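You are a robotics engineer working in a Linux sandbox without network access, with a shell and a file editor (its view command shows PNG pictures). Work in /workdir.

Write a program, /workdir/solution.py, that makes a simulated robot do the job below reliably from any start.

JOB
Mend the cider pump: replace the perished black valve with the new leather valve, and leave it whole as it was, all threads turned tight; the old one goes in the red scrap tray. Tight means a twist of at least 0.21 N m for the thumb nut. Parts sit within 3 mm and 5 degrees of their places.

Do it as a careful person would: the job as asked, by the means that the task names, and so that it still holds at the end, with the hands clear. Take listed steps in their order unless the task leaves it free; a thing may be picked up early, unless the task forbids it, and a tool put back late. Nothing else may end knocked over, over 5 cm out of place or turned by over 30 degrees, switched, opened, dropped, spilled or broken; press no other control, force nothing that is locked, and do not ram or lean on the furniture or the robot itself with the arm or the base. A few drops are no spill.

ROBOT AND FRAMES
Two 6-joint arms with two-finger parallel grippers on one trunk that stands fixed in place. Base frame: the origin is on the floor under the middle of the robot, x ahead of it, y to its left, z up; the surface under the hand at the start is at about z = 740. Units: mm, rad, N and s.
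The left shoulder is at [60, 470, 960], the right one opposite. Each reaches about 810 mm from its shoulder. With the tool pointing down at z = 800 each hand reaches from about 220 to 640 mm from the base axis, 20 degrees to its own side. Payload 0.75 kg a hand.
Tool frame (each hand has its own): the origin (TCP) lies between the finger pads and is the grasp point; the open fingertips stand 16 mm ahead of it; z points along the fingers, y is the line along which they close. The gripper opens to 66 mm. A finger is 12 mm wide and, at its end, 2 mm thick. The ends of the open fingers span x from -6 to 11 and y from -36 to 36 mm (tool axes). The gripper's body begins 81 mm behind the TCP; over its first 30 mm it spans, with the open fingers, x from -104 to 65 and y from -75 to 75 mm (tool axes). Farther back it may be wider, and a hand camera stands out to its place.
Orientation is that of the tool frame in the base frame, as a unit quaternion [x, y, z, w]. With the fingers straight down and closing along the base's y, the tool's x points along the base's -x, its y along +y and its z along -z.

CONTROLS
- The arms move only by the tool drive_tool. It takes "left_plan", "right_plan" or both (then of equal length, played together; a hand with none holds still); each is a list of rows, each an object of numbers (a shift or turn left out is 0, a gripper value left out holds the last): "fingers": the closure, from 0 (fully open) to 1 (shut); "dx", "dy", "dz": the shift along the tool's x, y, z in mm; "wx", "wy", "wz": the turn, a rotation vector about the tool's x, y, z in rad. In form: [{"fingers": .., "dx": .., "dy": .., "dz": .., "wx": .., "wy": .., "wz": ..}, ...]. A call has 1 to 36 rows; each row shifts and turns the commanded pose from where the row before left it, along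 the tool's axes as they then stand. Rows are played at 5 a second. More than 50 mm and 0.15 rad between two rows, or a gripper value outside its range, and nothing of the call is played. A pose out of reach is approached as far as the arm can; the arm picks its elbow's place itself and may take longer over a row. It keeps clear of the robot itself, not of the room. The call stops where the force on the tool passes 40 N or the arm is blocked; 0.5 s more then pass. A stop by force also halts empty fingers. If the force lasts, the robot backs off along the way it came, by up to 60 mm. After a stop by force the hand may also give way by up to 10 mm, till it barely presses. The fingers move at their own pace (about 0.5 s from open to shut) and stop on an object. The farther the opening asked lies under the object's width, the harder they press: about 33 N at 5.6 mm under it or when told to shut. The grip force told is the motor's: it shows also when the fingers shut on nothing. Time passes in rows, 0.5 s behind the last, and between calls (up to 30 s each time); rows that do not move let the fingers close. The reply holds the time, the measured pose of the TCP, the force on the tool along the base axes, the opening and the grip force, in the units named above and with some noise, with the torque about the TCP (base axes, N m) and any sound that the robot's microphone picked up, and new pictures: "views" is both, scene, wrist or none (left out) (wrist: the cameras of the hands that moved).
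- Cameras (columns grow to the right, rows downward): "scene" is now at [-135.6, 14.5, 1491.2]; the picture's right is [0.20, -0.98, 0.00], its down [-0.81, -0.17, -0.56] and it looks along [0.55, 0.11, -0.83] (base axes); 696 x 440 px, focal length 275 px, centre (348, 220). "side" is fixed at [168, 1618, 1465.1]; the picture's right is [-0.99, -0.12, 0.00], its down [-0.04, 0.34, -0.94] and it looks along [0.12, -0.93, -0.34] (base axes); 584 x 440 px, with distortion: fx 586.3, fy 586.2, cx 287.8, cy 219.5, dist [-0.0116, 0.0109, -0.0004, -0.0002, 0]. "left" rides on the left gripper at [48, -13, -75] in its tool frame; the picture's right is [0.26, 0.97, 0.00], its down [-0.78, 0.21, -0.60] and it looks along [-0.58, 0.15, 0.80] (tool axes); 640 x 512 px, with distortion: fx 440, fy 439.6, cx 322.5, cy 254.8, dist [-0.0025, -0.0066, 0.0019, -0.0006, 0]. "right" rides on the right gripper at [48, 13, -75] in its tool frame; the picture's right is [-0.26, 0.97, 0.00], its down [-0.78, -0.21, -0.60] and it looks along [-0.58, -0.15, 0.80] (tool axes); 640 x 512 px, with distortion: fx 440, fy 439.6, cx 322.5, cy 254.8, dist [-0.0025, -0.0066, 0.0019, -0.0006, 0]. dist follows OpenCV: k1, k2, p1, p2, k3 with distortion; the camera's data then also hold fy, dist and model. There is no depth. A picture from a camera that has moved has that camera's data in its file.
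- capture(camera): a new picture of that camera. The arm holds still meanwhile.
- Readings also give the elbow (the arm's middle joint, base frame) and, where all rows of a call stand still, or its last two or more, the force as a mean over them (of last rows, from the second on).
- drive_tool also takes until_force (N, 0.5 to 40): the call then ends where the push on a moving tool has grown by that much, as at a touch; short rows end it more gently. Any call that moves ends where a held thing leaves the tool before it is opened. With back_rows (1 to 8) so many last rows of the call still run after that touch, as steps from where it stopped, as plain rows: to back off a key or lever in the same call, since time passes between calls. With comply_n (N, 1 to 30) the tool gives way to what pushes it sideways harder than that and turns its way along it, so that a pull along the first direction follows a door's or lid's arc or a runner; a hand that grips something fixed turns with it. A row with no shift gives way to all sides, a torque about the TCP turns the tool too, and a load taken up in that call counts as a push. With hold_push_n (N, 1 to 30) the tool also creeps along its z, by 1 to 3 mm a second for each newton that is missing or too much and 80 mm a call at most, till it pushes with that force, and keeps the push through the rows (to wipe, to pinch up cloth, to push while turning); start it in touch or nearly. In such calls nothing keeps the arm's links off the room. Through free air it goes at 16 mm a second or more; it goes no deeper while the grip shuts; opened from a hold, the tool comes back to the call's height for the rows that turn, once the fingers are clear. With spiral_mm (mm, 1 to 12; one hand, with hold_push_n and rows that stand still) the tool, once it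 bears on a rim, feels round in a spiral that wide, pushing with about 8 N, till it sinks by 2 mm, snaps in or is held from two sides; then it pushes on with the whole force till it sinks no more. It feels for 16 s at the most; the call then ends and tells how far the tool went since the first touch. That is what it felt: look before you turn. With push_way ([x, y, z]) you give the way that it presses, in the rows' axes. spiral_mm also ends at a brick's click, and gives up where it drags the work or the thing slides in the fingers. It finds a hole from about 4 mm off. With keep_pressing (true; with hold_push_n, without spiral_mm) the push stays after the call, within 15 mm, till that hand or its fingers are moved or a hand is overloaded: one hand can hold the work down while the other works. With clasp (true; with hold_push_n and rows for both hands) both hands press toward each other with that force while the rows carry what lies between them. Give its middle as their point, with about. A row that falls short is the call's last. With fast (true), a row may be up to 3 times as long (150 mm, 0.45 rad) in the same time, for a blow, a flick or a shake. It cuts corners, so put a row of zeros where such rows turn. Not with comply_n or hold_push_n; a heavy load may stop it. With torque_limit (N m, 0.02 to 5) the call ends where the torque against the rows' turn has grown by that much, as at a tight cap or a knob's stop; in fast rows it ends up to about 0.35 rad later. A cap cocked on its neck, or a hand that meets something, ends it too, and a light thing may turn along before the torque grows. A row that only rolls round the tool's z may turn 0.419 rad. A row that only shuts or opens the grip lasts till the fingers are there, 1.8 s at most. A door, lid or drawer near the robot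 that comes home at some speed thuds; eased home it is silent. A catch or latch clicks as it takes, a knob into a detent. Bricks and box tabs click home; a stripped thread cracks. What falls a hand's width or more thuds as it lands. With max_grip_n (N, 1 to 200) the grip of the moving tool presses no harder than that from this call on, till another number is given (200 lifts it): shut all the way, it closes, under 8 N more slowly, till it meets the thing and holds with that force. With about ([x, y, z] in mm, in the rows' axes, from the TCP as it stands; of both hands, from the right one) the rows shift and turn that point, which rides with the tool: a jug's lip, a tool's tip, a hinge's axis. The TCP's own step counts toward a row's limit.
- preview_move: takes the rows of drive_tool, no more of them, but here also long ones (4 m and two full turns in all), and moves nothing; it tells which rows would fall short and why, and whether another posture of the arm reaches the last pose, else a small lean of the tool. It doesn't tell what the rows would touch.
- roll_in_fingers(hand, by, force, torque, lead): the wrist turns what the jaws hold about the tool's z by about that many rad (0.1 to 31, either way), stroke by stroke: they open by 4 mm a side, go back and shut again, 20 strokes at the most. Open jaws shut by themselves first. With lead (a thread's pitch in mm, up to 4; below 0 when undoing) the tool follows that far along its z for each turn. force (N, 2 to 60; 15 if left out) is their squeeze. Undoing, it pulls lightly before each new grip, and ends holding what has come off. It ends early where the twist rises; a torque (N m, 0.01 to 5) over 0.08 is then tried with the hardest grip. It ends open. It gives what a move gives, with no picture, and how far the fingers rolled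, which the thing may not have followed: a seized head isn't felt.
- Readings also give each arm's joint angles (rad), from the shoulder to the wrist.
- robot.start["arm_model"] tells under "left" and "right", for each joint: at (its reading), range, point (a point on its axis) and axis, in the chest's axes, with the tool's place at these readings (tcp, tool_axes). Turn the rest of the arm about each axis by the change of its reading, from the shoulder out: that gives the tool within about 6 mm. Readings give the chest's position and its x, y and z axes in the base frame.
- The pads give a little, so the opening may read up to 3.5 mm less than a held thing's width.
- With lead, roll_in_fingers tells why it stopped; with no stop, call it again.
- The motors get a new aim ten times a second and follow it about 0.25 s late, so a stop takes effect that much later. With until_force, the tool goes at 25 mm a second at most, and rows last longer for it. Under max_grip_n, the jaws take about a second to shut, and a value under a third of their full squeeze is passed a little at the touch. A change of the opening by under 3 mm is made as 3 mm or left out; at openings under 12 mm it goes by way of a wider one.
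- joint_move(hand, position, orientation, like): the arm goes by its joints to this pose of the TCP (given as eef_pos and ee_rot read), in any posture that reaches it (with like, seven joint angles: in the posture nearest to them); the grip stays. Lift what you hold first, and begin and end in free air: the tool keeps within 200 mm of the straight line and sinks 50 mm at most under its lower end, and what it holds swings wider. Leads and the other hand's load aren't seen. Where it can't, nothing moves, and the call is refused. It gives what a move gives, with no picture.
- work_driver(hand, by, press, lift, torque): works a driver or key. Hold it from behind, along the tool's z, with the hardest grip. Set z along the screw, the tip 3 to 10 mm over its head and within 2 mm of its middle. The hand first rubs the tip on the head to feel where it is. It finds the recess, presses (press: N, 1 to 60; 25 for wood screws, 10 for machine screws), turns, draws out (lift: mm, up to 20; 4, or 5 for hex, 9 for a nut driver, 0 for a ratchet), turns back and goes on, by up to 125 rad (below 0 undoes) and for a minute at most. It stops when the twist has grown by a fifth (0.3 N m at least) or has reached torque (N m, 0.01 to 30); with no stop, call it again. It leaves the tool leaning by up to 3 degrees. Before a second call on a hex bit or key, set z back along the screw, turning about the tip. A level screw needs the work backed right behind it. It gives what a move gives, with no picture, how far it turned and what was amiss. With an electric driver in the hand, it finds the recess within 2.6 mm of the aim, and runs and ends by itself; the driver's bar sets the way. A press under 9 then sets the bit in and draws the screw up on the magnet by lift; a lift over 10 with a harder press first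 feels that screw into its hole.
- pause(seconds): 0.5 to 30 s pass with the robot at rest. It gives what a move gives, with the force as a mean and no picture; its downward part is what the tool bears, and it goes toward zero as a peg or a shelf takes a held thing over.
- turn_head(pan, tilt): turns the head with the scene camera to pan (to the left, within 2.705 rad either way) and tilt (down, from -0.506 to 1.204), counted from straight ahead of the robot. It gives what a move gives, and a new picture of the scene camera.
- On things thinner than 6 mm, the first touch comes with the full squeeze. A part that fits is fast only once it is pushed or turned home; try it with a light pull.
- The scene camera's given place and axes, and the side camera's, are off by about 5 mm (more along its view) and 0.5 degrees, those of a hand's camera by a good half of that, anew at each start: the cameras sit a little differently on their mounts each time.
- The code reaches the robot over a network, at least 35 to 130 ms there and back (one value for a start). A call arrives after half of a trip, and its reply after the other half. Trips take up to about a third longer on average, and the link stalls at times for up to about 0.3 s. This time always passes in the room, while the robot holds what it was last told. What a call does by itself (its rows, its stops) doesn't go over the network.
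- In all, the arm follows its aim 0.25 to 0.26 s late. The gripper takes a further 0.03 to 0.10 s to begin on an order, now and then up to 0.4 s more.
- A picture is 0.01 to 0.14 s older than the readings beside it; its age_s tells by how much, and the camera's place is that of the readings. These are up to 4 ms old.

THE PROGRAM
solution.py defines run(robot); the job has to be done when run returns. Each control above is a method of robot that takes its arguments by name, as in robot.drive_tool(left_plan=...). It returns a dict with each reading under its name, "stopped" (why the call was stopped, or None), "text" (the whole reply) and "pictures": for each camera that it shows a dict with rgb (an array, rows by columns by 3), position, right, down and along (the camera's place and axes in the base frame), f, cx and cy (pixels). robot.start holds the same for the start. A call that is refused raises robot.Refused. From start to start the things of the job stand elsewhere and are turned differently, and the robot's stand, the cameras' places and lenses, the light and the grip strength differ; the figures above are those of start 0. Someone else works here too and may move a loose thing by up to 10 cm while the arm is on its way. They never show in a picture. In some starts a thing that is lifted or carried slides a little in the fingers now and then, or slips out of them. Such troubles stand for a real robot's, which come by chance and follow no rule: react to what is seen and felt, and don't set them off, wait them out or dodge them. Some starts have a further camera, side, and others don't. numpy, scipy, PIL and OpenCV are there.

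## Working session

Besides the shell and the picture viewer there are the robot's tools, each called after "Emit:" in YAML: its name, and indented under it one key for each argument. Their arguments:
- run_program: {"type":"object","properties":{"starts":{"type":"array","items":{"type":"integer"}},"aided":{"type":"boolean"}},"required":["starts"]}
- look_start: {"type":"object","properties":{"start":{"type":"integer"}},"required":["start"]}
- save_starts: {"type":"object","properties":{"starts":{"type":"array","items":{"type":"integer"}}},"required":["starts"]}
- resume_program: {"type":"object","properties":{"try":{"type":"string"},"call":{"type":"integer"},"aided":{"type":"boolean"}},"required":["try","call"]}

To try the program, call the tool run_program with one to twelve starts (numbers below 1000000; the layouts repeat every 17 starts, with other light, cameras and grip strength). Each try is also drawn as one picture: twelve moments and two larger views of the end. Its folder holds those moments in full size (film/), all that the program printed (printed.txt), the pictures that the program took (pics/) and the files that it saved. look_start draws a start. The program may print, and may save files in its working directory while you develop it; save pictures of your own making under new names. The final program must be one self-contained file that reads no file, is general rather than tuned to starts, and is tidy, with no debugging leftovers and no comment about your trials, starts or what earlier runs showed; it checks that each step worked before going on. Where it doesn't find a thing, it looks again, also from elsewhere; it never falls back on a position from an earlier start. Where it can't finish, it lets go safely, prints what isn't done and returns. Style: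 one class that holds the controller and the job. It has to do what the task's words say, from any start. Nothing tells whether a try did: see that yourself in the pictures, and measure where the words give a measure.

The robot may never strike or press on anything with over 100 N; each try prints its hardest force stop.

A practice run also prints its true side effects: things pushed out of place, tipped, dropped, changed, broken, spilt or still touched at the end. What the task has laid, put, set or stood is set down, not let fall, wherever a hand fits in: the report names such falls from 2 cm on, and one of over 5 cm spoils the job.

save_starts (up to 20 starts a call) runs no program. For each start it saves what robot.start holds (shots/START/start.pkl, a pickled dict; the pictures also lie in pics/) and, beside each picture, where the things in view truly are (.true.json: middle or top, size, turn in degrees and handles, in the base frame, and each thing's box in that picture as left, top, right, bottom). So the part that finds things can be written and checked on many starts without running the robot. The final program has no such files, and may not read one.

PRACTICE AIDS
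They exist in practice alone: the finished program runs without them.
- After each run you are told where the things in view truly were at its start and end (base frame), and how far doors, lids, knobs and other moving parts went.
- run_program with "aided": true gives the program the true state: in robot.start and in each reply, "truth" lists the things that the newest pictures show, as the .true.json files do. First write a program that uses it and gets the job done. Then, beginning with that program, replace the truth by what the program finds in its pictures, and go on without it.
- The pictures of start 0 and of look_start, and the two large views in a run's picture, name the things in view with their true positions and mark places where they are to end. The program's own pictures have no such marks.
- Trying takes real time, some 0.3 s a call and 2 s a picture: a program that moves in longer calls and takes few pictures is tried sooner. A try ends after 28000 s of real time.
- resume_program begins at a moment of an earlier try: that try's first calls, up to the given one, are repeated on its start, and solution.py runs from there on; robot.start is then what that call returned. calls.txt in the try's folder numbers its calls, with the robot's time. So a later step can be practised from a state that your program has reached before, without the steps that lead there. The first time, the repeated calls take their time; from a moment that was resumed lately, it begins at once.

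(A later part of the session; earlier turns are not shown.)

```bash
cd /workdir && cat src/f_body.py src/m_core.py
```

```text
# ---------------------------------------------------------------- the room that a hand takes up

# Cross sections of a finger along the tool's z: z, least and most x, least and most y beyond the half opening.
FINGER_SECTIONS = np.array([(-76, -21, 21, 0, 24), (-62, -27, 28, 4, 24), (-46, -27, 28, 5, 23),
                            (-20, -15, 19, 3, 14), (0, -8, 13, 1, 6.5), (16.4, -2, 8, 0, 1.5)], float)
HAND_BOXES = [((-21, -75, -104), (21, 75, -74)), ((-104, -27, -142), (-50, 27, -88)),
              ((-50, -20, -136), (-21, 20, -96)), ((21, -28, -95), (62, 28, -66)),
              ((-32, -32, -160), (45, 32, -104)), ((-32, -32, -222), (32, 32, -160))]


def box(low, high, girth=0.0):
    return Record(stuff=OTHER, place=frame(np.add(low, high) / 2), half=np.abs(np.subtract(high, low)) / 2 + girth)


def finger_section(z):
    return [np.interp(z, FINGER_SECTIONS[:, 0], column) for column in FINGER_SECTIONS.T[1:]]


def finger_skin():
    points = []
    for z in np.linspace(FINGER_SECTIONS[0, 0], FINGER_SECTIONS[-1, 0], 19):
        x0, x1, y0, y1 = finger_section(z)
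        points += [(x, y, z) for x in np.linspace(x0, x1, int((x1 - x0) / 6) + 2) for y in (y0, y1)]
        points += [(x, (y0 + y1) / 2, z) for x in (x0, x1)]
    return np.array(points)


HAND_SKIN, FINGER_SKIN = skin([box(low, high) for low, high in HAND_BOXES], 9.0), finger_skin()


def hand_skin(width, tips=True):
    fingers = FINGER_SKIN if tips else FINGER_SKIN[FINGER_SKIN[:, 2] < 3]
    return np.vstack([HAND_SKIN] + [finger_points(fingers, width, side) for side in (-1, 1)])


def limb(arm, joints, width, girth):
    """The hand and forearm as a thing in the tool's axes, grown by the girth."""
    tool, points, _ = forward(arm, joints)
    solids = [box(low, high, girth) for low, high in HAND_BOXES]
    solids.append(pipe(OTHER, 36 + girth, *apply(inverse(tool), points[[4, 2]])))
    for side, (low, high) in product((-1, 1), ((-76, -40), (-40, -20), (-20, -7), (-7, 5), (5, 16))):
        x0, x1, y0, y1 = finger_section(0.7 * low + 0.3 * high)
        solids.append(box(*finger_points([(x0, y0, low), (x1, y1, high)], width, side), girth))
    return Record(solids=solids, radius=np.inf, top=np.inf)


def room(arm, joints, tool, points, scene):
    """How much room the forearm and the points (tool axes) have, in margins, which grow away from the TCP."""
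    elbow, wrist = forward(arm, joints)[1][[2, 4]]
    margins = np.r_[2 + 0.05 * np.linalg.norm(points, axis=1), [12] * 6]
    girths = np.r_[np.zeros(len(points)), [36] * 6]
    points = np.vstack([apply(tool, points), np.linspace(wrist, elbow, 6)])
    least = min(3.0, np.min((points[:, 2] - TABLE - girths) / margins))
    behind = points[:, 0] < 280
    if behind.any():
        least = min(least, np.min((distance(ROBOT, np.eye(4), points[behind]) - girths[behind]) / margins[behind]))
    for thing, pose in scene:
        away, reach = points - pose[:3, 3], girths + 3 * margins
        near = (np.hypot(away[:, 0], away[:, 1]) < thing.radius + reach) & (away[:, 2] < thing.top + reach)
        if near.any():
            least = min(least, np.min((distance(thing.solids, pose, points[near]) - girths[near]) / margins[near]))
    return least


def turned(hold, angle, upright):
    """The hold turned anticlockwise about the part's axis, or else about the tool's own."""
    return standing(0, 0, 0, angle) @ hold if upright else hold @ standing(0, 0, 0, -angle)


def longest_run(flags):
    """Where the longest run of true flags begins, and how long it is."""
    changes = np.flatnonzero(np.diff(np.r_[0, flags, 0]))
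    return max(zip(changes[::2], changes[1::2] - changes[::2]), key=lambda run: run[1], default=(0, 0))


def safest(merits):
    """Of merits all round a circle, the best one among good neighbours."""
    near = sum(np.roll(np.maximum(merits, 0), shift) * (9 - abs(shift)) for shift in range(-8, 9))
    return int(np.argmax(merits + near / 400))


# ---------------------------------------------------------------- the controller and the job

SIDES, PARTNER = {'left': 1, 'right': -1}, {'left': 'right', 'right': 'left'}
FULL_WIDTH = 66.0
FOOT_SPREAD = np.array([50, 50, 0.5])
TURNS, QUARTERS = np.arange(-31, 32) * 0.1, np.array([0, 1, -1, 2]) * np.pi / 2
# A detour goes back along the fingers, up, toward the shoulder and aside, and leans the tool outward.
SHORT_DETOURS = [(back, up, inward, 0, 0) for back, up, inward in (
    (0, 0, 0), (50, 0, 0), (0, 50, 0), (0, 15, 60), (70, 60, 0), (0, 75, 70), (0, 140, 0), (0, 130, 130),
    (0, 230, 40))]
WIDE_DETOURS = SHORT_DETOURS + list(product((0,), (25, 90, 170), (0, 80), (-110, 0, 110), (0, 0.4)))
LOOKOUTS = [(x, y) for x in (300, 470) for y in (-360, -60, 60, 360)]
PARKING = [(x, y) for x in range(285, 450, 32) for y in range(-440, 441, 40)]
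STROKE_LEANS = (0.0, 0.04, 0.08, 0.13, 0.19, 0.26, 0.33, 0.4, 0.5, 0.6)
TIGHT, FIRM = 0.25, 0.34


class PumpMender:
    """Controls both arms and does the job.

    A LookupError names a part that is not as expected and has to be looked for; a RuntimeError ends the job."""

    def __init__(self, robot):
        self.robot, self.now = robot, robot.start
        chest = frame(self.now['chest position'], np.array(self.now['chest axes']).T)
        self.arms = {hand: make_arm(self.now['arm_model'][hand], chest) for hand in SIDES}
        self.motors = {hand: Record(aim=self.joints(hand), pivot=self.read(hand)[:3, 3], lag=LAG_MEAN,
                                    doubt=np.diag(LAG_SPREAD ** 2), fixed_at=self.joints(hand), resting=False)
                       for hand in SIDES}
        size = len(ERROR_SPREAD)
        self.slots = {'left': slice(0, size), 'right': slice(size, 2 * size), 'foot': slice(2 * size, None)}
        self.belief = np.zeros(2 * size + 3)
        self.doubt = np.diag(np.r_[ERROR_SPREAD, ERROR_SPREAD, FOOT_SPREAD] ** 2)
        self.mounts, self.things = {}, {}

    # ------------------------------------------------------------ where the hands are

    def read(self, hand):
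        return frame(self.now[hand + '_eef_pos'], Rotation.from_quat(self.now[hand + '_ee_rot']).as_matrix())

    def joints(self, hand):
        coarse, fine = np.array(self.now[hand + '_joint angles'])[MOVING], solve(self.arms[hand], self.read(hand))
        return fine if fine is not None and np.abs(fine - coarse).max() < 0.03 else coarse

    def width(self, hand):
        return float(self.now[hand + '_width'])

    def tool_at(self, hand, joints):
        """The best guess of the tool's true pose at these joint readings."""
        read = forward(self.arms[hand], joints)[0]
        return nudged(read, error_terms(self.arms[hand], joints) @ self.belief[self.slots[hand]], read[:3, 3])

    def tool(self, hand):
        read, terms = self.read(hand), error_terms(self.arms[hand], self.joints(hand))
        return nudged(read, terms @ self.belief[self.slots[hand]], read[:3, 3])

    def joints_for(self, hand, pose):
        """The joint readings at which the tool truly is at the pose; None if it is out of reach."""
        arm = self.arms[hand]
        joints = solve(arm, pose)
        for _ in range(3):
            if joints is not None:
                offset = error_terms(arm, joints) @ self.belief[self.slots[hand]]
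                joints = solve(arm, nudged(pose, -offset, pose[:3, 3]))
        return joints

    def learn(self, hand, seen, middle):
        """Takes a fit of the pump's foot into the belief about the hand's offsets and the foot's place."""
        foot, tool, joints = self.pose('foot'), self.tool(hand), self.joints(hand)
        drift = np.zeros(len(self.belief))
        travelled = min(1.0, 0.05 + np.linalg.norm(joints - self.motors[hand].fixed_at))
        drift[self.slots[hand]][-6:], drift[self.slots['foot']] = travelled * ERROR_REST ** 2, (0.05, 0.05, 4e-6)
        self.doubt, self.motors[hand].fixed_at = self.doubt + np.diag(drift), joints
        pivot = apply(seen.pose, middle)
        slope = np.zeros((6, len(self.belief)))
        slope[:, self.slots[hand]] = -carried(pivot - tool[:3, 3]) @ error_terms(self.arms[hand], joints)
        slope[:, self.slots['foot']] = carried(pivot - foot[:3, 3])[:, [0, 1, 5]]
        noise = 4 * np.linalg.inv(seen.weight)
        surprise = gap(foot, seen.pose, middle)
        if surprise @ np.linalg.solve(slope @ self.doubt @ slope.T + noise, surprise) > 40:
            self.doubt[self.slots['foot'], self.slots['foot']] += np.diag(FOOT_SPREAD ** 2)
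        gain = self.doubt @ slope.T @ np.linalg.inv(slope @ self.doubt @ slope.T + noise)
        self.belief = self.belief + gain @ surprise
        self.doubt = self.doubt - gain @ slope @ self.doubt
        x, y, yaw = self.belief[self.slots['foot']]
        self.note('foot', 'table', standing(x, y, TABLE, yaw))

    # ------------------------------------------------------------ driving the joints

    def drive(self, hand, rows, **options):
        """Plays rows that lead to the motors' aim; tells why, if they were stopped short of it."""
        motors = self.motors[hand]
        motors.resting = False
        for first in range(0, len(rows), 36):
            self.now = self.robot.drive_tool(**{hand + '_plan': rows[first:first + 36]}, **options)
            if self.now['stopped']:
                break
        if not self.now['stopped'] and np.abs(motors.aim - self.joints(hand)).max() > 0.25:
            self.now['stopped'] = 'the arm did not follow'
        if self.now['stopped']:
            motors.aim, motors.pivot = self.joints(hand), self.read(hand)[:3, 3]
            forget(motors, 0, 0.0)
        self.notice_slips()
        return self.now['stopped']

    def send(self, hand, aims, **options):
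        """Leads the motors' aim through the joint angles."""
        motors = self.motors[hand]
        poses = [forward(self.arms[hand], joints)[0] for joints in [motors.aim] + list(aims)]
        motors.aim = aims[-1]
        return self.drive(hand, rows_through(between(poses, 49.0, 0.148)), **options)

    def load(self, hand):
        return sum(PARTS[name].weight for name in self.group(hand)[1:])

    def lag_slopes(self, hand, joints, ways, pull=0.0):
        sag, play = lag_terms(self.arms[hand], joints, self.motors[hand].pivot, self.load(hand) + pull)
        return sag + np.reshape(ways, (-1, 1)) * play

    def aim_for(self, hand, joints, ways, pull=0.0):
        """The aim at which the joints, going in these ways, come to rest at these angles."""
        return joints + self.lag_slopes(hand, joints, ways, pull) @ self.motors[hand].lag

    def note_lag(self, hand, ways, before):
        """Learns the lag from where the joints came to rest after a free move in the given ways."""
        motors, joints = self.motors[hand], self.joints(hand)
        forget(motors, 6, np.exp(-0.03 - np.linalg.norm(joints - before)))
        slopes = self.lag_slopes(hand, joints, ways)
        for joint in np.flatnonzero(ways):
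            way, slope = ways[joint], slopes[joint]
            surprise = motors.aim[joint] - joints[joint] - slope @ motors.lag
            if abs(joints[joint] - before[joint]) < 0.0012:
                surprise = way * max(way * surprise + JERK[joint], 0)
            spread = slope @ motors.doubt @ slope + JERK[joint] ** 2
            gain = motors.doubt @ slope / max(spread, surprise ** 2 / 6)
            motors.lag = motors.lag + gain * surprise
            motors.doubt = motors.doubt - np.outer(gain, slope @ motors.doubt)

    def glide(self, hand, path, pace, free=True, pull=0.0, **options):
        """Leads the joints along the path, taking up their play; only a free move teaches their lag."""
        before = self.joints(hand)
        path = paced(self.arms[hand], [before] + path, pace)
        slack, aims = np.zeros(6), []
        for last, joints in zip([before] + list(path), path):
            slack = np.clip(slack + (joints - last) / 0.002, -1, 1)
            aims.append(self.aim_for(hand, joints, slack, pull))
        stopped = self.send(hand, aims, **options)
        if free and not stopped:
            self.note_lag(hand, np.trunc(slack), before)
        return stopped

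    def straight(self, hand, start, goal):
        """The joint path that takes the tool straight to the goal; None if it leaves the arm's reach."""
        path = [self.joints_for(hand, pose) for pose in between([start, goal], 18.0, 0.1)[1:]]
        return None if any(joints is None for joints in path) else path

    def swing(self, hand, start, goal):
        """The joint path to the goal on which all joints turn evenly."""
        first, last = self.joints_for(hand, start), self.joints_for(hand, goal)
        if first is None or last is None:
            return None
        return list(np.linspace(first, last, int(np.linalg.norm(last - first) / 0.06) + 2)[1:])

    def move(self, hand, goal, pace=12.0):
        """Goes straight to the goal, or as far toward it as the arm reaches."""
        path = [self.joints_for(hand, pose) for pose in between([self.tool(hand), goal], 18.0, 0.1)[1:]]
        return self.glide(hand, list(takewhile(lambda joints: joints is not None, path)) or [self.joints(hand)], pace)

    def edge(self, hand, goal, within, point, pull=None):
        """One small step to the goal with as few joints as will do; with a pull, the hand may meet something."""
        tool, before, scale = self.tool(hand), self.joints(hand), np.repeat(within, (2, 1, 2, 1))
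        slopes = carried(tool[:3, :3] @ point) @ forward(self.arms[hand], before)[2]
        step = best_step(slopes / scale[:, None], gap(tool, goal, point) / scale)
        brink = self.aim_for(hand, before, np.sign(step), pull or 0.0)
        if not self.send(hand, [brink + 0.3 * step, brink + step]) and pull is None:
            self.note_lag(hand, np.sign(step), before)

    def settle(self, hand, goal, within, point=(0, 0, 0), tries=8):
        """Edges the tool to the goal: within is how far the point may lie aside and up, and it may tilt and turn."""
        for _ in range(tries):
            if np.linalg.norm(gap(self.tool(hand), goal, point) / np.repeat(within, (2, 1, 2, 1))) < 1:
                break
            self.edge(hand, goal, within, point)

    def slide(self, hand, goal, point, end, stride=5.0):
        """Edges straight to the height end over the goal, pressing a little where it sticks; gives the height."""
        height, stuck = -gap(self.tool(hand), goal, point)[2], 0
        way = np.sign(end - height)
        while way * (end - height) > 1 and stuck < 3:
            step = min(stride, way * (end - height)) + 2 * (stuck > 0)
            self.edge(hand, backed(goal, up=height + way * step), (1, 2, 0.02, 0.02), point,
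                      way * 2.0 * max(stuck - 1, 0))
            height, before = -gap(self.tool(hand), goal, point)[2], height
            stuck = stuck + 1 if way * (height - before) < 1.2 else max(stuck - 1, 0)
        return height

    def relax(self, hand):
        """Takes all push off the joints, so that they neither press nor creep."""
        self.send(hand, [self.aim_for(hand, self.joints(hand), 0)])

    def swivel(self, hand, point, angle, press=0.0, **options):
        """Turns the tool about the upright through a point of it, pressing down with that force."""
        tool = self.tool(hand)
        path = [self.joints_for(hand, nudged(tool, np.r_[-UP * press * min(0.5, 2 * share), UP * angle * share],
                                             apply(tool, point))) for share in np.arange(1, 9) / 8]
        return self.glide(hand, [joints for joints in path if joints is not None], 14, False, -press, **options)

    def roll(self, hand, angle, before=(), after=(), **options):
        """Rolls the wrist alone, between other rows; anticlockwise, where the tool points down."""
        arm, motors, count = self.arms[hand], self.motors[hand], int(abs(angle) / 0.4) + 1
        motors.aim = motors.aim - (0, 0, 0, 0, 0, angle * arm.axes[5] @ arm.tool[:3, 2])
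        return self.drive(hand, [*before, *[{'wz': -angle / count}] * count, *after], **options)

    def jaws(self, hand, width):
        self.drive(hand, [{'fingers': float(np.clip(1 - width / FULL_WIDTH, 0, 1))}])
        return self.width(hand)
```

```bash
cd /workdir && cat src/n_world.py src/o_plan.py
```

```text
    # ------------------------------------------------------------ where the parts are

    def pose(self, name):
        if name == 'table':
            return np.eye(4)
        if name in SIDES:
            return self.tool(name)
        return self.pose(self.things[name].parent) @ self.things[name].place

    def note(self, name, parent, pose):
        self.things[name] = Record(parent=parent, place=inverse(self.pose(parent)) @ pose)

    def stand(self, name, parent, pose):
        """Notes that a part stands upright at the pose; the head rests on the barrel, or else on the piston."""
        self.note(name, parent, standing(*pose[:3, 3], heading(pose[:3, 0])))
        if name == 'plunger' and parent == 'foot':
            self.things['head'] = Record(parent=parent, place=SEATS['head'])
        elif name == 'plunger':
            self.things['head'] = Record(parent=name, place=HEAD_ON_PISTON)

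    def over_seat(self, name, pose):
        return name in SEATS and np.linalg.norm(pose[:2, 3] - (self.pose('foot') @ SEATS[name])[:2, 3]) < 15

    def notice_slips(self):
        """Where fingers have shut on nothing, notes where their part should have landed and has it looked for."""
        for hand in SIDES:
            name = self.held(hand)
            if name and self.width(hand) < 5:
                pose, seat = self.pose(name), THREAD_TOP if name in NUTS else SEATS[name][2, 3]
                parent, pose[2, 3] = ('foot', TABLE + seat) if self.over_seat(name, pose) else ('table', TABLE)
                self.stand(name, parent, pose)
                raise LookupError(name)

    def group(self, name):
        """The part or hand, with all that rests on it."""
        return [name] + [member for child, thing in self.things.items() if thing.parent == name
                         for member in self.group(child)]

    def holder(self, name):
        return next((hand for hand in SIDES if name in self.group(hand)), None)

    def held(self, hand):
        return (self.group(hand) + [None])[1]

    def scene(self, without=()):
        return [(PARTS[name], self.pose(name)) for name in self.things if name not in without]

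    def partner(self, hand, girth):
        """The other arm, as a scene."""
        other = PARTNER[hand]
        return [(limb(self.arms[other], self.joints(other), self.width(other), girth), self.tool(other))]

    def shape(self, name):
        """The names and solids of what is fitted to a picture together with the part."""
        names = [member for member in self.group(name) if member in (name, 'barrel', 'head', *NUTS)]
        back = inverse(self.pose(name))
        return names, [solid for member in names for solid in placed(PARTS[member].solids, back @ self.pose(member))]

    # ------------------------------------------------------------ looking

    def calibrate_cameras(self):
        for hand in SIDES:
            picture = self.now['pictures'][hand]
            self.mounts[hand], _ = calibrate(picture, inverse(self.read(hand)) @ camera_pose(picture), self.width(hand))

    def view(self, hand):
        picture = self.robot.capture(camera=hand)['pictures'][hand]
        view = make_view(picture, self.tool(hand) @ self.mounts[hand])
        mask_fingers(view, self.mounts[hand], self.width(hand))
        view.hiding = [] if self.motors[PARTNER[hand]].resting else self.partner(hand, 1.5)
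        return view

    def match(self, view, name, guesses, prior, reach):
        """The best fit of a part near one of the guesses; None if the picture doesn't show it there."""
        names, solids = self.shape(name)
        others = [(thing.solids, pose) for thing, pose in self.scene(names + ['dish']) + view.hiding]
        fits = [fit(view, solids, guess, prior, others, reach) for guess in guesses]
        colour = PARTS[name].colour * (1 if len(guesses) > 1 else 0.4)
        twins = [self.pose(nut)[:3, 3] for nut in NUTS if name in NUTS and nut != name]
        fits = [seen for seen in fits if seen.quality >= PARTS[name].quality and seen.colour >= colour
                and seen.count >= (90 if name == 'foot' else 18)
                and all(np.linalg.norm(seen.pose[:3, 3] - twin) > 24 for twin in twins)]
        return max(fits, key=lambda seen: seen.quality + seen.colour / 2, default=None)

    def discover(self, view, name):
        """Searches the whole picture for a part that stands on the table, and notes it if it is there."""
        guesses = scan(view, self.shape(name)[1], PARTS[name].yaws, 4)
        seen = self.match(view, name, guesses, firmness(25, 20, 0.08, 0.2 if len(PARTS[name].yaws) > 1 else 0.001), 24)
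        if seen is None or abs(seen.pose[2, 3] - TABLE) > 50:
            return False
        (x, y, z), yaw = seen.pose[:3, 3], heading(seen.pose[:3, 0])
        if name == 'guard':
            yaw += min(QUARTERS, key=lambda angle: abs(wrap(yaw + angle - heading(self.pose(name)[:3, 0]))))
        if name == 'foot':
            self.belief[self.slots['foot']] = x, y, yaw
            self.doubt[self.slots['foot'], self.slots['foot']] += np.diag(FOOT_SPREAD ** 2)
            z = TABLE
        self.stand(name, 'foot' if self.over_seat(name, seen.pose) else 'table', standing(x, y, z, yaw))
        return True

    def fix(self, hand, view):
        """Learns from the picture how the hand stands to the pump; tells whether it shows the pump."""
        for reach in (21, 75):
            seen = self.match(view, 'foot', [self.pose('foot')], firmness(25, 25, 0.1, 0.1), reach)
            if seen is not None:
                self.learn(hand, seen, middle_of(self.shape('foot')[1]))
                view.pose = self.pose('foot') @ inverse(seen.pose) @ view.pose
                return True
        return False

    def sight(self, hand, name):
        """Looks at a part that is not in the hand and notes where it stands; gives the view."""
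        view, parent = self.view(hand), self.things[name].parent
        if name in self.group('foot') and not self.fix(hand, view) and name not in TALL:
            raise LookupError('foot')
        if name == 'foot':
            return view
        yaw = 0.1 if len(PARTS[name].yaws) > 1 else 0.001
        close = firmness(3, 1, 0.005, yaw) if parent == 'foot' else firmness(15, 8, 0.02, yaw)
        for prior, reach in ((close, 27), (firmness(15, 12, 0.04, yaw), 90)):
            seen = self.match(view, name, [self.pose(name)], prior, reach)
            if seen is not None:
                if name not in NUTS or parent != 'foot':
                    self.stand(name, parent, seen.pose)
                return view
        raise LookupError(name)

    def holds(self, hand, name):
        least, most = PARTS[name].widths
        return least < self.width(hand) < most

    def check_hold(self, hand, name):
        """Notes how the part sits in the fingers."""
        seen = self.match(self.view(hand), name, [self.pose(name)], firmness(2.5, 4, 0.02, 0.001), 30)
        if seen is not None:
            self.note(name, hand, seen.pose)

    def facing(self, hand, target, way, lean, distance):
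        """The tool's pose at which its camera sees the target between the jaws."""
        axes, mount = aimed(way, lean), self.mounts[hand]
        return frame(target - axes @ (mount[:3, :3] @ unit((0, -0.08, 1)) * distance + mount[:3, 3]), axes)

    def open_up(self, hand):
        if self.width(hand) < FULL_WIDTH - 3:
            self.jaws(hand, FULL_WIDTH)

    def gaze(self, hand, target, distance):
        """Brings the camera of an empty hand to that distance from the target, if it can."""
        self.open_up(hand)
        for lean, share in product((0.0, 0.25, 0.5), (0.5, 0, 1)):
            tool = self.facing(hand, target, share * heading(target - self.arms[hand].shoulder), lean, distance)
            if self.merit(hand, [tool], self.outside(hand), self.scene()) > 0.95:
                self.travel(hand, tool)
                return True
        return False

    def seek(self, name):
        """Looks over the table, beginning where the part was last thought to be, till it is found."""
        last = self.pose(name)[:2, 3]
        spots = sorted(LOOKOUTS, key=lambda spot: np.linalg.norm(spot - last))
        for distance, (x, y) in product((450, 370), [last] + spots):
            hand = 'left' if y >= 0 else 'right'
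            if self.gaze(hand, np.array([x, y, TABLE + 50]), distance):
                if self.discover(self.view(hand), name) and self.confirm(name):
                    return
        raise RuntimeError(f'I cannot find the {name}')

    def close_in(self, name):
        """Brings the camera of the hand on the part's side over it; gives that hand."""
        middle = self.pose(name)[:3, 3] + UP * PARTS[name].top / 2
        hand = 'left' if middle[1] >= 0 else 'right'
        self.gaze(hand, middle, 330 if name in ('foot', *TALL) else 280)
        return hand

    def confirm(self, name):
        """Tells whether a near look shows the part about where it is thought to be."""
        try:
            self.sight(self.close_in(name), name)
        except LookupError:
            return False
        return True

    def locate(self, name):
        """Makes sure where a part is, and first where the pump is, if the part should be on it."""
        for member in dict.fromkeys(['foot'] * (name in self.group('foot')) + [name]):
            if not self.confirm(member):
                self.seek(member)

    def watch_out(self, name):
        """Looks where the tall parts on the table stand by now, before a hand reaches past them for the part."""
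        for other in sorted(TALL, key=lambda other: other == name):
            if self.things[other].parent == 'table':
                self.locate(other)

    def vantages(self, hand, name):
        """The two poses from which the hand best sees where the part in the other hand is; the nearer one first."""
        self.open_up(hand)
        pose, points, tools, gains = self.pose(name), self.outside(hand), [], []
        target = np.r_[pose[:2, 3], np.clip(pose[2, 3], TABLE + 70, TABLE + 150)]
        scene, spots = self.scene() + self.partner(hand, 50), apply(pose, PARTS[name].skin)
        hiding = [(thing.solids, place) for thing, place in self.scene(self.group(name)) + self.partner(hand, 1.5)]
        for way, lean in product(np.arange(-11, 12) * 0.22, (0.0, 0.22, 0.45)):
            for distance in (255, 300, 350, 420):
                tool = self.facing(hand, target, way, lean, distance)
                eye = apply(tool, self.mounts[hand][:3, 3])
                if eye[0] < 540 and self.merit(hand, [tool], points, scene) > 0.75:
                    shown, ray = np.mean(cast(hiding, eye, spots - eye)[0] > 1), unit(target - eye)
                    gains.append((1000 * shown / distance) ** 2 * (np.eye(3) - np.outer(ray, ray)))
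                    tools.append(tool)
                    break
        if not tools:
            raise RuntimeError(f'the {hand} hand cannot watch the {name}')
        gains, tools = np.array(gains), np.array(tools)
        doubts = np.linalg.inv(np.eye(3) / 4 + gains[:, None] + gains)
        away = np.linalg.norm(tools[:, :3, 3] - self.tool(hand)[:3, 3], axis=1)
        apart = np.linalg.norm(tools[:, None, :3, 3] - tools[:, :3, 3], axis=2)
        costs = np.log(doubts[..., 0, 0] + doubts[..., 1, 1]) + (away[:, None] + apart) / 800
        return tools[list(np.unravel_index(costs.argmin(), costs.shape))]

    def inspect(self, name):
        """Notes how a part truly hangs over the pump; but for a nut, the other hand looks at it from two sides."""
        hand, shown = self.holder(name), 0
        watcher = hand if name in NUTS else PARTNER[hand]
        prior = firmness(3, 3, 0.025, 0.08 if len(PARTS[name].yaws) > 1 else 0.001)
        for tool in [self.tool(hand)] if watcher == hand else self.vantages(watcher, name):
            if np.linalg.norm(tool - self.tool(watcher)) > 15:
                self.follow(watcher, tool)
            seen = self.match(self.sight(watcher, 'foot'), name, [self.pose(name)], prior, 24)
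            if seen is not None:
                self.note(name, hand, seen.pose)
                prior, shown = seen.weight, shown + 1
        if not shown:
            raise LookupError(name)

    def rise(self, hand, name):
        """How high the hand sees the part's lower rim over its seat; of the plunger, the head counts."""
        member = 'head' if name == 'plunger' else name
        view = self.sight(hand, 'foot')
        seat = self.pose('foot') @ SEATS[member]
        guesses = [seat, backed(seat, up=12)] if member == 'head' else [self.pose(name)]
        seen = self.match(view, member, guesses, firmness(1.2, 6, 0.03, 0.03), 24)
        if seen is None and member == 'head':
            return np.inf
        offset = inverse(seat) @ (self.pose(name) if seen is None else seen.pose)
        return offset[2, 3] + PARTS[member].radius * np.linalg.norm(offset[2, :2])

    def is_home(self, hand, name):
        """Looks whether a part that has been let go sits in its seat."""
        if name == 'plunger':
            return self.rise(hand, name) < 7
        self.sight(hand, name)
        return np.linalg.norm(self.things[name].place[:3, 3] - SEATS[name][:3, 3]) < 3.6

    def is_scrapped(self, name):
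        """Looks where the tray is, and whether the part lies well inside it."""
        self.seek('tray')
        if self.things[name].parent != 'foot':
            self.locate(name)
        return np.abs((inverse(self.pose('tray')) @ self.pose(name))[:2, 3]).max() < 40

    # ------------------------------------------------------------ finding room

    def outside(self, hand):
        """Points, in the tool's axes, all over the hand and what it holds."""
        back = inverse(self.tool(hand))
        return np.vstack([hand_skin(self.width(hand))] + [apply(back @ self.pose(name), PARTS[name].skin)
                                                          for name in self.group(hand)[1:]])

    def merit(self, hand, tools, points, scene):
        """From 1 down, how well the arm reaches all the poses and how much room it has there."""
        arm, worst, postures = self.arms[hand], 1.0, []
        for tool in tools:
            postures.append(self.joints_for(hand, tool))
            worst = min(worst, ease(arm, postures[-1]) / (0.3 if tool is tools[0] else 0.12))
            if worst < 0.2:
                return worst
        for tool, joints in zip(tools, postures):
            worst = min(worst, room(arm, joints, tool, points, scene))
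            if worst < 0.2:
                break
        return worst

    def merits(self, hand, name, tools):
        """The merit and the joints of each pose for gripping the part or letting go; the wrist stays off the back."""
        thing = PARTS[name]
        points, scene = hand_skin(thing.opening, tips=False), self.scene(self.group(name))
        weight = thing.weight + PARTS['head'].weight * (name == 'plunger')
        merits = [-1.0 if tool[0, 2] < -0.15 and tool[0, 3] - 230 * tool[0, 2] > 490 else
                  self.merit(hand, [tool, backed(tool, up=thing.lift), backed(tool, thing.standoff)], points, scene)
                  for tool in tools]
        postures = [self.joints_for(hand, tool) if merit > 0 else np.zeros(6) for tool, merit in zip(tools, merits)]
        if weight:
            merits = np.minimum(merits, [reserve(self.arms[hand], joints, weight) for joints in postures])
        return np.array(merits), np.array(postures)

    def strain(self, name, first, last):
        """What it costs in merit to carry the part from one posture to another; a tall one has to stay upright."""
        change = np.abs(last - first).max(-1)
        return 0.03 * change + (change > 1.9) * (name in TALL)

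    def best_turn(self, name, parent, place, turns):
        """The turn of its place at which the held part is best set down, and the merit of that."""
        hand, places = self.holder(name), [place @ standing(0, 0, 0, angle) for angle in turns]
        merits, postures = self.merits(hand, name, [self.goal(name, parent, option) for option in places])
        merits = merits - self.strain(name, self.joints(hand), postures)
        return places[safest(merits)], merits.max()

    def passable(self, hand, path, ends, points, scene):
        """Whether the path keeps room enough, but for what it lacks close to its ends (pairs of place and room)."""
        arm, lean = self.arms[hand], self.tool(hand)[2, :3]
        if path is None or np.abs(np.diff(path, axis=0)).max(initial=0) > 0.4:
            return False
        for joints in path[2::4] + path[::4] + path[1::2]:
            tool = self.tool_at(hand, joints)
            needed = min([1.8] + [slack - 0.3 + np.linalg.norm(tool[:3, 3] - place) / 45 for place, slack in ends])
            tilted = self.held(hand) in TALL and np.linalg.norm(tool[2, :3] - lean) > 0.15
            if ease(arm, joints) < 0.02 or tilted or room(arm, joints, tool, points, scene) < needed:
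                return False
        return True

    def route(self, hand, goal):
        """A clear way to the goal as joint paths: drawing back, crossing over, and coming in."""
        start, points = self.tool(hand), self.outside(hand)
        scene = self.scene(self.group(hand)) + self.partner(hand, 40)
        ends = [(tool[:3, 3], room(self.arms[hand], self.joints(hand), tool, points, scene)) for tool in (start, goal)]
        for detours in (SHORT_DETOURS, WIDE_DETOURS):
            ways = [[(start, [], 0)], [(goal, [], 0)]]
            for (found, end), (back, up, inward, aside, lean) in product(zip(ways, (start, goal)), detours[1:]):
                way = heading(self.arms[hand].shoulder - end[:3, 3])
                via, sideways = backed(end, back, up), level(way + np.pi / 2)
                via = nudged(via, np.r_[level(way) * inward + sideways * aside, sideways * lean], via[:3, 3])
                leg = self.straight(hand, start, via) if end is start else self.straight(hand, via, goal)
                if self.passable(hand, leg, ends, points, scene):
                    found.append((via, leg, back + up + inward + abs(aside) + 200 * lean))
            pairs = sorted(product(*ways), key=lambda pair: pair[0][2] + pair[1][2])
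            for ((first, leaving, _), (last, coming, _)), crossing in product(pairs, (self.straight, self.swing)):
                across = crossing(hand, first, last)
                if self.passable(hand, across, ends, points, scene):
                    return leaving, across, coming
        raise RuntimeError(f'I find no clear way for the {hand} hand')

    def travel(self, hand, goal):
        self.make_way(hand)
        self.follow(hand, goal)

    def make_way(self, hand):
        """Rests the other hand; but first this one, if it bars the way."""
        try:
            self.rest(PARTNER[hand])
        except RuntimeError:
            self.rest(hand)
            self.rest(PARTNER[hand])

    def follow(self, hand, goal):
        paces = (14, 22, 14) if self.held(hand) in TALL else (22, 38, 22)
        for path, pace in zip(self.route(hand, goal), paces):
            if path and self.glide(hand, path, pace):
                raise LookupError('foot')

    def rest(self, hand):
        """Takes the hand out of the way, high up on its own side."""
        if not self.motors[hand].resting:
            self.follow(hand, frame((300, 380 * SIDES[hand], 1060), DOWN))
            self.motors[hand].resting = True

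    def parking(self, name):
        """Free places on the table for the part, the handiest first; the head may overhang the nuts and the dish."""
        here, scene, places = self.pose(name)[:2, 3], self.scene(self.group(name)), []
        sizes = [PARTS['head' if name == 'plunger' and other not in (*NUTS, 'dish') else name].radius
                 for other in self.things if other not in self.group(name)]
        for x, y in PARKING:
            spot = np.array([[x, y, TABLE + 3], [x, y, TABLE + 20]])
            free = min(distance(thing.solids, pose, spot).min() - size for (thing, pose), size in zip(scene, sizes))
            cost = np.linalg.norm(spot[0, :2] - here) + 3 * max(0, 70 - free) + 2 * max(0, 180 - abs(y))
            if name in TALL:
                cost += sum(8 * max(0, 230 - np.linalg.norm(spot[0, :2] - self.pose(site)[:2, 3] + (60, 0)))
                            for site in ('foot', 'dish', 'tray')) + 5 * max(0, 240 - abs(y))
            elif name in NUTS:
                cost -= 1.5 * x
            if free > 25:
                places.append((cost, x, y))
        return [standing(x, y, TABLE) for _, x, y in sorted(places)]

    def grip_for(self, name, targets, hands, keep_yaw=False, leans=None):
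        """The hand and hold that take the part from where it stands to the first target that serves."""
        source, best, tables = self.pose(name), Record(merit=0.45, hand=None), {}
        for target, lean, hand in product(targets, leans or PARTS[name].leans, hands):
            holds = [grasp(name, way, lean) for way in TURNS]
            if (hand, lean) not in tables:
                tables[hand, lean] = self.merits(hand, name, [source @ hold for hold in holds])
            here, first = tables[hand, lean]
            if here.max() <= best.merit:
                continue
            there, last = self.merits(hand, name, [target @ hold for hold in holds])
            merits = np.minimum(here[:, None], there) - self.strain(name, first[:, None], last)
            merits = merits.diagonal() if keep_yaw else merits.max(1)
            if merits.max() > best.merit:
                best = Record(merit=merits.max() + 0.05, hand=hand, hold=holds[safest(merits)], target=target)
            if best.merit > 0.85:
                break
        return best if best.hand else None

    def own_hands(self, name):
        """Both hands, the one on the part's side first."""
        aside = self.pose(name)[1, 3] - (self.pose('foot')[1, 3] if name in NUTS else 0)
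        return sorted(SIDES, key=lambda hand: -SIDES[hand] * aside)

    def turning(self, name, hands, arcs):
        """The best strokes for a nut, by rolling an upright wrist or in true arcs about the rod; None if none."""
        seat, scene = self.pose('foot') @ SEATS[name], self.scene([name])
        points, best = hand_skin(PARTS[name].opening, tips=False), None
        longest = 1.1 if arcs else 1.3
        for lean, hand in product(STROKE_LEANS if arcs else STROKE_LEANS[:3], hands):
            bonus = -8 * lean - 0.15 * hands.index(hand)
            radial = heading(-apply(inverse(seat), self.arms[hand].shoulder))
            for slant in (0.0,) if arcs or not lean else (0.0, -0.35, 0.35, -0.7, 0.7):
                if best and best.score > longest + bonus - 0.01:
                    break
                base = grasp(name, radial + slant, lean)
                first, count = longest_run([
                    ease(self.arms[hand], self.joints_for(hand, backed(tool, PARTS[name].standoff, 7))) > 0.05
                    and self.merit(hand, [tool, backed(tool, up=7)], points, scene) > 0.8
                    for tool in (seat @ turned(base, way, arcs) for way in TURNS)])
                span = min(0.1 * (count - 1), longest)
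                if span > 0.55 and (not best or span + bonus > best.score):
                    best = Record(score=span + bonus, hand=hand, span=span, lean=lean, arcs=arcs,
                                  hold=turned(base, TURNS[first] + 0.05 * (count - 1), arcs))
        return best

    def strokes_for(self, name, rolls=True):
        hands = self.own_hands(name)
        strokes = rolls and self.turning(name, hands, False) or self.turning(name, hands, True)
        if strokes is None:
            raise RuntimeError(f'neither hand can turn the {name}')
        return strokes
```

```bash
cd /workdir && cat src/p_job.py src/z_run.py
```

```text
    # ------------------------------------------------------------ taking and putting

    def approach(self, hand, name, hold):
        """Brings the open jaws round the part, looking at it twice on the way in."""
        self.jaws(hand, PARTS[name].opening)
        for _ in range(4):
            planned = self.pose(name)
            self.travel(hand, backed(planned @ hold, PARTS[name].standoff))
            self.sight(hand, name)
            if np.linalg.norm(gap(planned, self.pose(name), (0, 0, 0))[:3]) < 14:
                break
            if self.merits(hand, name, [self.pose(name) @ hold])[0].max() < 0.3:
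                raise LookupError(None)
        near = backed(self.pose(name) @ hold, 0.6 * PARTS[name].standoff)
        self.move(hand, near)
        self.settle(hand, near, (2, 4, 0.04, 0.04), tries=3)
        self.sight(hand, name)
        self.move(hand, backed(self.pose(name) @ hold, 2), pace=9)
        self.centre(hand, name, hold)

    def centre(self, hand, name, hold):
        self.settle(hand, self.pose(name) @ hold, (1.2, 1.6, 0.03, 0.03), PARTS[name].pad)
        self.relax(hand)
        if np.linalg.norm(gap(self.tool(hand), self.pose(name) @ hold, PARTS[name].pad)[:3]) > 6:
            raise LookupError(name)

    def clamp(self, hand, name):
        self.jaws(hand, 0)
        if not self.holds(hand, name):
            self.withdraw(hand, name)
            raise LookupError(name)

    def withdraw(self, hand, name):
        self.jaws(hand, PARTS[name].opening)
        self.move(hand, backed(self.tool(hand), 0.75 * PARTS[name].standoff))

    def lift(self, hand, name):
        """Takes the part in the shut jaws over from what it stood on; the piston brings the head along."""
        start, stood = self.tool(hand), self.things[name]
        place = inverse(start) @ self.pose(name)
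        place[1, 3] -= apply(place, UP * PARTS[name].height)[1]
        self.things[name] = Record(parent=hand, place=place)
        if name == 'plunger':
            self.things['head'] = Record(parent=name, place=HEAD_ON_PISTON)
        height = PARTS[name].lift if stood.parent == 'foot' else 22
        if self.slide(hand, start, self.point(name), height, stride=11) < height - 8:
            self.slide(hand, start, self.point(name), -4)
            self.release(name, stood.parent, stood.place)
            raise LookupError(name)
        self.check_hold(hand, name)

    def take(self, name, grip):
        self.approach(grip.hand, name, grip.hold)
        self.clamp(grip.hand, name)
        self.lift(grip.hand, name)

    def goal(self, name, parent, place):
        """The tool's pose that has the held part at a place on the parent."""
        return self.pose(parent) @ place @ inverse(self.things[name].place)

    def point(self, name):
        """The bottom middle of the held part, in the tool's axes."""
        return self.things[name].place[:3, 3]

    def bring(self, name, parent, place, turns):
        """Carries the held part to just over its place, at the best of the turns; gives the place so turned."""
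        hand = self.holder(name)
        for _ in range(4):
            chosen, merit = self.best_turn(name, parent, place, turns)
            if merit < 0.15:
                raise LookupError(None)
            planned = self.goal(name, parent, chosen)
            self.travel(hand, backed(planned, up=PARTS[name].lift if parent == 'foot' else 32))
            self.check_hold(hand, name)
            if parent == 'foot':
                self.inspect(name)
            if np.linalg.norm(gap(planned, self.goal(name, parent, chosen), self.point(name))[:3]) < 12:
                return chosen
        raise LookupError(parent)

    def release(self, name, parent, place):
        hand, pose = self.holder(name), self.pose(name)
        pose[2, 3] = (self.pose(parent) @ place)[2, 3]
        self.stand(name, parent, pose)
        self.relax(hand)
        self.withdraw(hand, name)

    def put(self, name, parent, place):
        """Sets the held part down on the table or in the tray."""
        hand, place = self.holder(name), self.bring(name, parent, place, TURNS)
        goal = self.goal(name, parent, place)
        self.move(hand, backed(goal, up=10), pace=7)
        self.settle(hand, backed(goal, up=10), (5, 4, 0.025, 0.06), self.point(name), tries=3)
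        if self.slide(hand, goal, self.point(name), -14) > 9:
            raise LookupError(None)
        self.release(name, parent, place)
        self.sight(hand, name)

    def pass_gate(self, name, place, gate):
        """Lowers the held part through a narrow place, lifting it and looking anew where it doesn't go."""
        hand, (above, through, below, guide) = self.holder(name), gate
        within = 0.8, 2.2, 0.015 if name in TALL else 0.03, 0.012 if name == 'plunger' else 0.05
        for attempt in range(7):
            aside = (inverse(self.pose('foot')) @ self.pose(guide))[:3, 3] * (1, 1, 0)
            goal = self.goal(name, 'foot', frame(aside + level(2.4 * attempt) * 0.8 * (attempt > 1)) @ place)
            self.slide(hand, goal, self.point(name), above + 2, stride=10)
            self.settle(hand, backed(goal, up=above), within, self.point(name), tries=6)
            height = self.slide(hand, goal, self.point(name), max(below, above - 18))
            if name == 'plunger' and height < above - 8:
                height = self.slide(hand, goal, self.point(name), below, stride=12)
            if height < through and self.rise(PARTNER[hand], name) < through:
                return
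            self.slide(hand, goal, self.point(name), above + 10, stride=10)
            self.inspect(name)
        self.slide(hand, self.goal(name, 'foot', place), self.point(name), PARTS[name].lift, stride=11)
        raise LookupError(None)

    def persist(self, step, *arguments):
        """Tries a step until it says that it is done, setting right what goes amiss on the way."""
        amiss = []
        for _ in range(8):
            try:
                while amiss:
                    self.recover(amiss[-1])
                    amiss.pop()
                if step(*arguments):
                    return
            except LookupError as trouble:
                amiss = [name for name in amiss if name != trouble.args[0]] + [trouble.args[0]]
        raise RuntimeError(f'it went wrong too often with the {arguments[0]}')

    def free_hands(self):
        """Draws empty hands straight back from what they may be close to, and sets down what is still held."""
        for hand in sorted(SIDES, key=lambda hand: self.held(hand) is not None):
            if self.held(hand):
                self.set_aside(self.held(hand))
            elif not self.motors[hand].resting:
                self.move(hand, backed(self.tool(hand), 35))

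    def recover(self, name):
        self.free_hands()
        if name:
            self.locate(name)

    def set_aside(self, name):
        for enough, spot in product((0.85, 0.4), self.parking(name)):
            if self.best_turn(name, 'table', spot, TURNS)[1] > enough:
                return self.put(name, 'table', spot)
        raise RuntimeError(f'there is no room for the {name}')

    def park(self, name):
        """Takes a part off the pump and stands it on the table."""
        if self.things[name].parent != 'table':
            self.watch_out(name)
            grip = self.grip_for(name, self.parking(name), self.own_hands(name))
            if grip is None:
                raise RuntimeError(f'I cannot get at the {name}')
            self.take(name, grip)
            self.put(name, 'table', grip.target)
        return True

    def fetch(self, name, targets, hands, keep_yaw=False, leans=None):
        """Takes up a part for the target that it gives, passing it across the table if one hand can't do both."""
        self.watch_out(name)
        for _ in range(3):
            grip = self.grip_for(name, targets, hands, keep_yaw, leans)
            if grip is not None:
                self.take(name, grip)
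                return grip.target
            self.pass_across(name, targets[0], hands, leans)
        raise RuntimeError(f'I cannot get the {name} to its place')

    def pass_across(self, name, target, hands, leans):
        now, ends = self.things[name], [self.arms[hand].shoulder for hand in SIDES]
        for spot in sorted(self.parking(name), key=lambda spot: np.linalg.norm(spot[:3, 3] - ends, axis=1).max())[:30]:
            self.things[name] = Record(parent='table', place=spot)
            onward = self.grip_for(name, [target], hands, leans=leans)
            self.things[name] = now
            grip = onward and self.grip_for(name, [spot], self.own_hands(name))
            if grip and min(grip.merit, onward.merit) > 0.55:
                self.take(name, grip)
                return self.put(name, 'table', spot)
        raise RuntimeError(f'I find no place to pass the {name} across')

    def scrap(self, name):
        """Lays a part in the tray, unless it is seen to lie there."""
        if self.is_scrapped(name):
            return True
        self.fetch(name, [self.pose('tray') @ TRAY_FLOOR], self.own_hands(name))
        self.put(name, 'tray', TRAY_FLOOR)
        return False

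    def install(self, name):
        """Sets a part in its seat under the eye of the other hand; tells whether it is then seen to sit there."""
        if self.things[name].parent == 'foot' and self.is_home(self.close_in(name), name):
            return True
        foot, keep_yaw = self.pose('foot'), len(PARTS[name].yaws) > 1
        seats = [foot @ SEATS[name] @ standing(0, 0, 0, angle) for angle in (QUARTERS if name == 'guard' else [0])]
        seat = self.fetch(name, seats, self.own_hands(name), keep_yaw)
        hand, place = self.holder(name), self.bring(name, 'foot', inverse(foot) @ seat, [0.0] if keep_yaw else TURNS)
        for gate in PARTS[name].gates:
            self.pass_gate(name, place, gate)
        self.release(name, 'foot', place)
        return self.is_home(PARTNER[hand], name)

    # ------------------------------------------------------------ the nuts

    def wind(self, name, angle):
        place = self.things[name].place
        place[2, 3] = np.clip(place[2, 3] + angle * THREAD_PITCH / (2 * np.pi), SEATS[name][2, 3], ROD_TOP)

    def turns_to(self, name, height):
        """The angle by which a nut has to be turned to stand at that height on its rod."""
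        return (height - self.things[name].place[2, 3]) / THREAD_PITCH * 2 * np.pi

    def recentre(self, hand, name, hold):
        self.jaws(hand, PARTS[name].opening)
        self.sight(hand, name)
        self.move(hand, self.pose(name) @ hold, pace=30)
        self.centre(hand, name, hold)

    def twist(self, name, strokes, angle, **options):
        """Turns the gripped nut anticlockwise by the angle."""
        hand, before = strokes.hand, inverse(self.tool(strokes.hand))
        if strokes.arcs:
            stopped = self.swivel(hand, (before @ self.pose(name))[:3, 3], angle, **options)
        else:
            stopped = self.roll(hand, angle, **options)
        if self.width(hand) < PARTS[name].widths[0]:
            self.withdraw(hand, name)
            raise LookupError(name)
        self.wind(name, turn_of(self.tool(hand) @ before)[2])
        return stopped

    def spin(self, name, strokes, way, most):
        """Takes a nut on its rod and yields each time that it is gripped anew for a stroke in that way."""
        hand, angle = strokes.hand, way * strokes.span
        first = turned(strokes.hold, -angle / 2, strokes.arcs)
        self.approach(hand, name, first)
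        self.clamp(hand, name)
        for count in range(1, int(most / strokes.span) + 2):
            yield angle
            if strokes.arcs or count % 7 == 0 or self.now['stopped'] or self.width(hand) > PARTS[name].widths[1]:
                self.recentre(hand, name, first)
                self.clamp(hand, name)
            else:
                apart = 1 - (PARTS[name].opening - 2) / FULL_WIDTH
                self.roll(hand, -angle, [{'fingers': apart}], [{}, {'fingers': 1.0}])
        self.withdraw(hand, name)

    def comes_away(self, hand):
        """Pulls lightly at the nut in the jaws; tells whether it follows."""
        start, height = self.tool(hand), 0.0
        for _ in range(4):
            self.edge(hand, backed(start, up=height + 3), (2, 1, 0.05, 0.05), (0, 0, 0), pull=6.0)
            height, before = self.tool(hand)[2, 3] - start[2, 3], height
            if height > 7:
                return True
            if height - before < 1.2:
                break
        self.relax(hand)
        return False

    def unscrew(self, name):
        """Turns a nut off its rod and stands it on the table; an upright hand may turn it on past the rod's end."""
        if self.things[name].parent != 'foot':
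            return True
        strokes = self.strokes_for(name)
        hand = strokes.hand
        for angle in self.spin(name, strokes, 1, self.turns_to(name, ROD_TOP) + 14):
            self.twist(name, strokes, angle)
            if self.turns_to(name, ROD_TOP) < (6 if strokes.arcs else 0.1):
                held = inverse(self.tool(hand)) @ self.pose(name)
                if self.comes_away(hand):
                    self.note(name, 'foot', self.tool(hand) @ held)
                    self.lift(hand, name)
                    self.set_aside(name)
                    return True
        self.wind(name, -12)
        return False

    def start_thread(self, name):
        """Sets a nut on the tip of its rod and turns it till the thread has caught."""
        if self.things[name].parent == 'foot':
            return True
        tip = frame((SEATS[name][0, 3], 0, ROD_TOP))
        plans = filter(None, (self.turning(name, [hand], arcs=True) for hand in SIDES))
        direct = [arcs for arcs in plans
                  if self.grip_for(name, [self.pose('foot') @ tip], [arcs.hand], leans=[arcs.lean])]
        arcs = max(direct, key=lambda plan: plan.score) if direct else self.strokes_for(name, rolls=False)
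        hand, first = arcs.hand, turned(arcs.hold, arcs.span / 2, True)
        self.fetch(name, [self.pose('foot') @ tip], [hand], leans=[arcs.lean])
        way = heading(first[:3, 1]) - heading(inverse(self.things[name].place)[:3, 1])
        place = self.bring(name, 'foot', tip, [way])
        for _ in range(6):
            goal = self.goal(name, 'foot', place)
            self.move(hand, backed(goal, up=6), pace=8)
            self.settle(hand, backed(goal, up=4), (0.7, 1.8, 0.03, 0.06), self.point(name))
            self.slide(hand, goal, self.point(name), -5)
            self.swivel(hand, self.point(name), -arcs.span, press=3.0)
            if not self.comes_away(hand):
                self.things[name] = Record(parent='foot', place=backed(tip, up=THREAD_TOP - ROD_TOP))
                self.wind(name, -arcs.span)
                self.withdraw(hand, name)
                return True
            self.move(hand, backed(goal, up=PARTS[name].lift), pace=20)
            self.inspect(name)
        raise LookupError(None)

    def run_down(self, name):
        """Turns a nut down to just over the head, so that the head stays level when the other nut is tightened."""
        self.start_thread(name)
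        strokes, height = self.strokes_for(name), SEATS[name][2, 3] + 0.7
        for angle in self.spin(name, strokes, -1, 10 - self.turns_to(name, height)):
            stopped = self.twist(name, strokes, angle, torque_limit=0.15)
            if self.turns_to(name, height) > (-7 if stopped else -0.5):
                self.withdraw(strokes.hand, name)
                return True
        return False

    def tighten(self, name):
        """Turns a nut down to the head, and then on in small steps till the wrist feels it tight."""
        self.start_thread(name)
        strokes, seat = self.strokes_for(name), SEATS[name][2, 3]
        for angle in self.spin(name, strokes, -1, 25 - self.turns_to(name, seat)):
            if self.twist(name, strokes, angle, torque_limit=0.15) and self.turns_to(name, seat) > -10:
                self.recentre(strokes.hand, name, turned(strokes.hold, strokes.span / 2, strokes.arcs))
                tight = self.wring(name, strokes) >= TIGHT + 0.2 * strokes.lean
                self.jaws(strokes.hand, PARTS[name].opening)
                if tight:
                    self.withdraw(strokes.hand, name)
                    return True
        return False

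    def wring(self, name, strokes):
        """Turns the nut on by small steps; gives the greatest twist that it took."""
        hand, most = strokes.hand, 0.0
        self.clamp(hand, name)
        for _ in range(int(strokes.span / 0.1)):
            self.twist(name, strokes, -0.1)
            most = max(most, -self.read(hand)[:3, 2] @ self.now[hand + '_wrist_torque'])
            if most > FIRM + 0.2 * strokes.lean:
                break
        self.relax(hand)
        return most

    # ------------------------------------------------------------ the job

    def survey(self):
        """Finds the pump, the new valve and the tray."""
        self.calibrate_cameras()
        for name, y in (('foot', 0), ('new valve', 330), ('tray', -330)):
            self.note(name, 'table', standing(np.mean(BENCH[0]), y, 0))
        for name, place in SEATS.items():
            self.things.setdefault(name, Record(parent='foot', place=place.copy()))
        for name in ('foot', 'tray', 'new valve'):
            self.seek(name)
        self.note('dish', 'table', standing(*self.pose('new valve')[:2, 3], TABLE))
        for hand in SIDES:
            if self.gaze(hand, self.pose('foot')[:3, 3] + UP * 90, 300):
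                self.sight(hand, 'foot')
        return True

    def steps(self):
        return ([('find the parts', lambda _: self.survey(), 'search')]
                + [(f'take off the {nut}', self.unscrew, nut) for nut in NUTS]
                + [('lift out the plunger with the head', self.park, 'plunger'),
                   ('lift off the barrel', self.park, 'barrel'),
                   ('take out the valve guard', self.park, 'guard'),
                   ('lay the old valve in the scrap tray', self.scrap, 'old valve'),
                   ('seat the new valve', self.install, 'new valve'),
                   ('put back the valve guard', self.install, 'guard'),
                   ('put back the barrel', self.install, 'barrel'),
                   ('put back the plunger with the head', self.install, 'plunger')]
                + [(f'start the {nut} on its rod', self.start_thread, nut) for nut in NUTS[::-1]]
                + [('run the first nut down', self.run_down, NUTS[0])]
                + [(f'tighten the {nut}', self.tighten, nut) for nut in NUTS[::-1]]
                + [('check that the second nut is still tight', self.tighten, NUTS[1]),
                   ('check that the old valve lies in the tray', self.scrap, 'old valve')])

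    def let_go(self):
        """Sets down whatever is still held, and takes the hands clear."""
        for action in (self.free_hands, *(partial(self.make_way, hand) for hand in SIDES)):
            try:
                action()
            except (LookupError, RuntimeError, self.robot.Refused) as trouble:
                print(f'A hand could not be cleared: {trouble}')

    def mend(self):
        steps = self.steps()
        try:
            while steps:
                self.persist(*steps[0][1:])
                print('Done:', steps.pop(0)[0])
        except (LookupError, RuntimeError, self.robot.Refused) as trouble:
            print(f'Stopped, as {trouble}. Not done:', '; '.join(step[0] for step in steps))
        self.let_go()


def run(robot):
    PumpMender(robot).mend()
```

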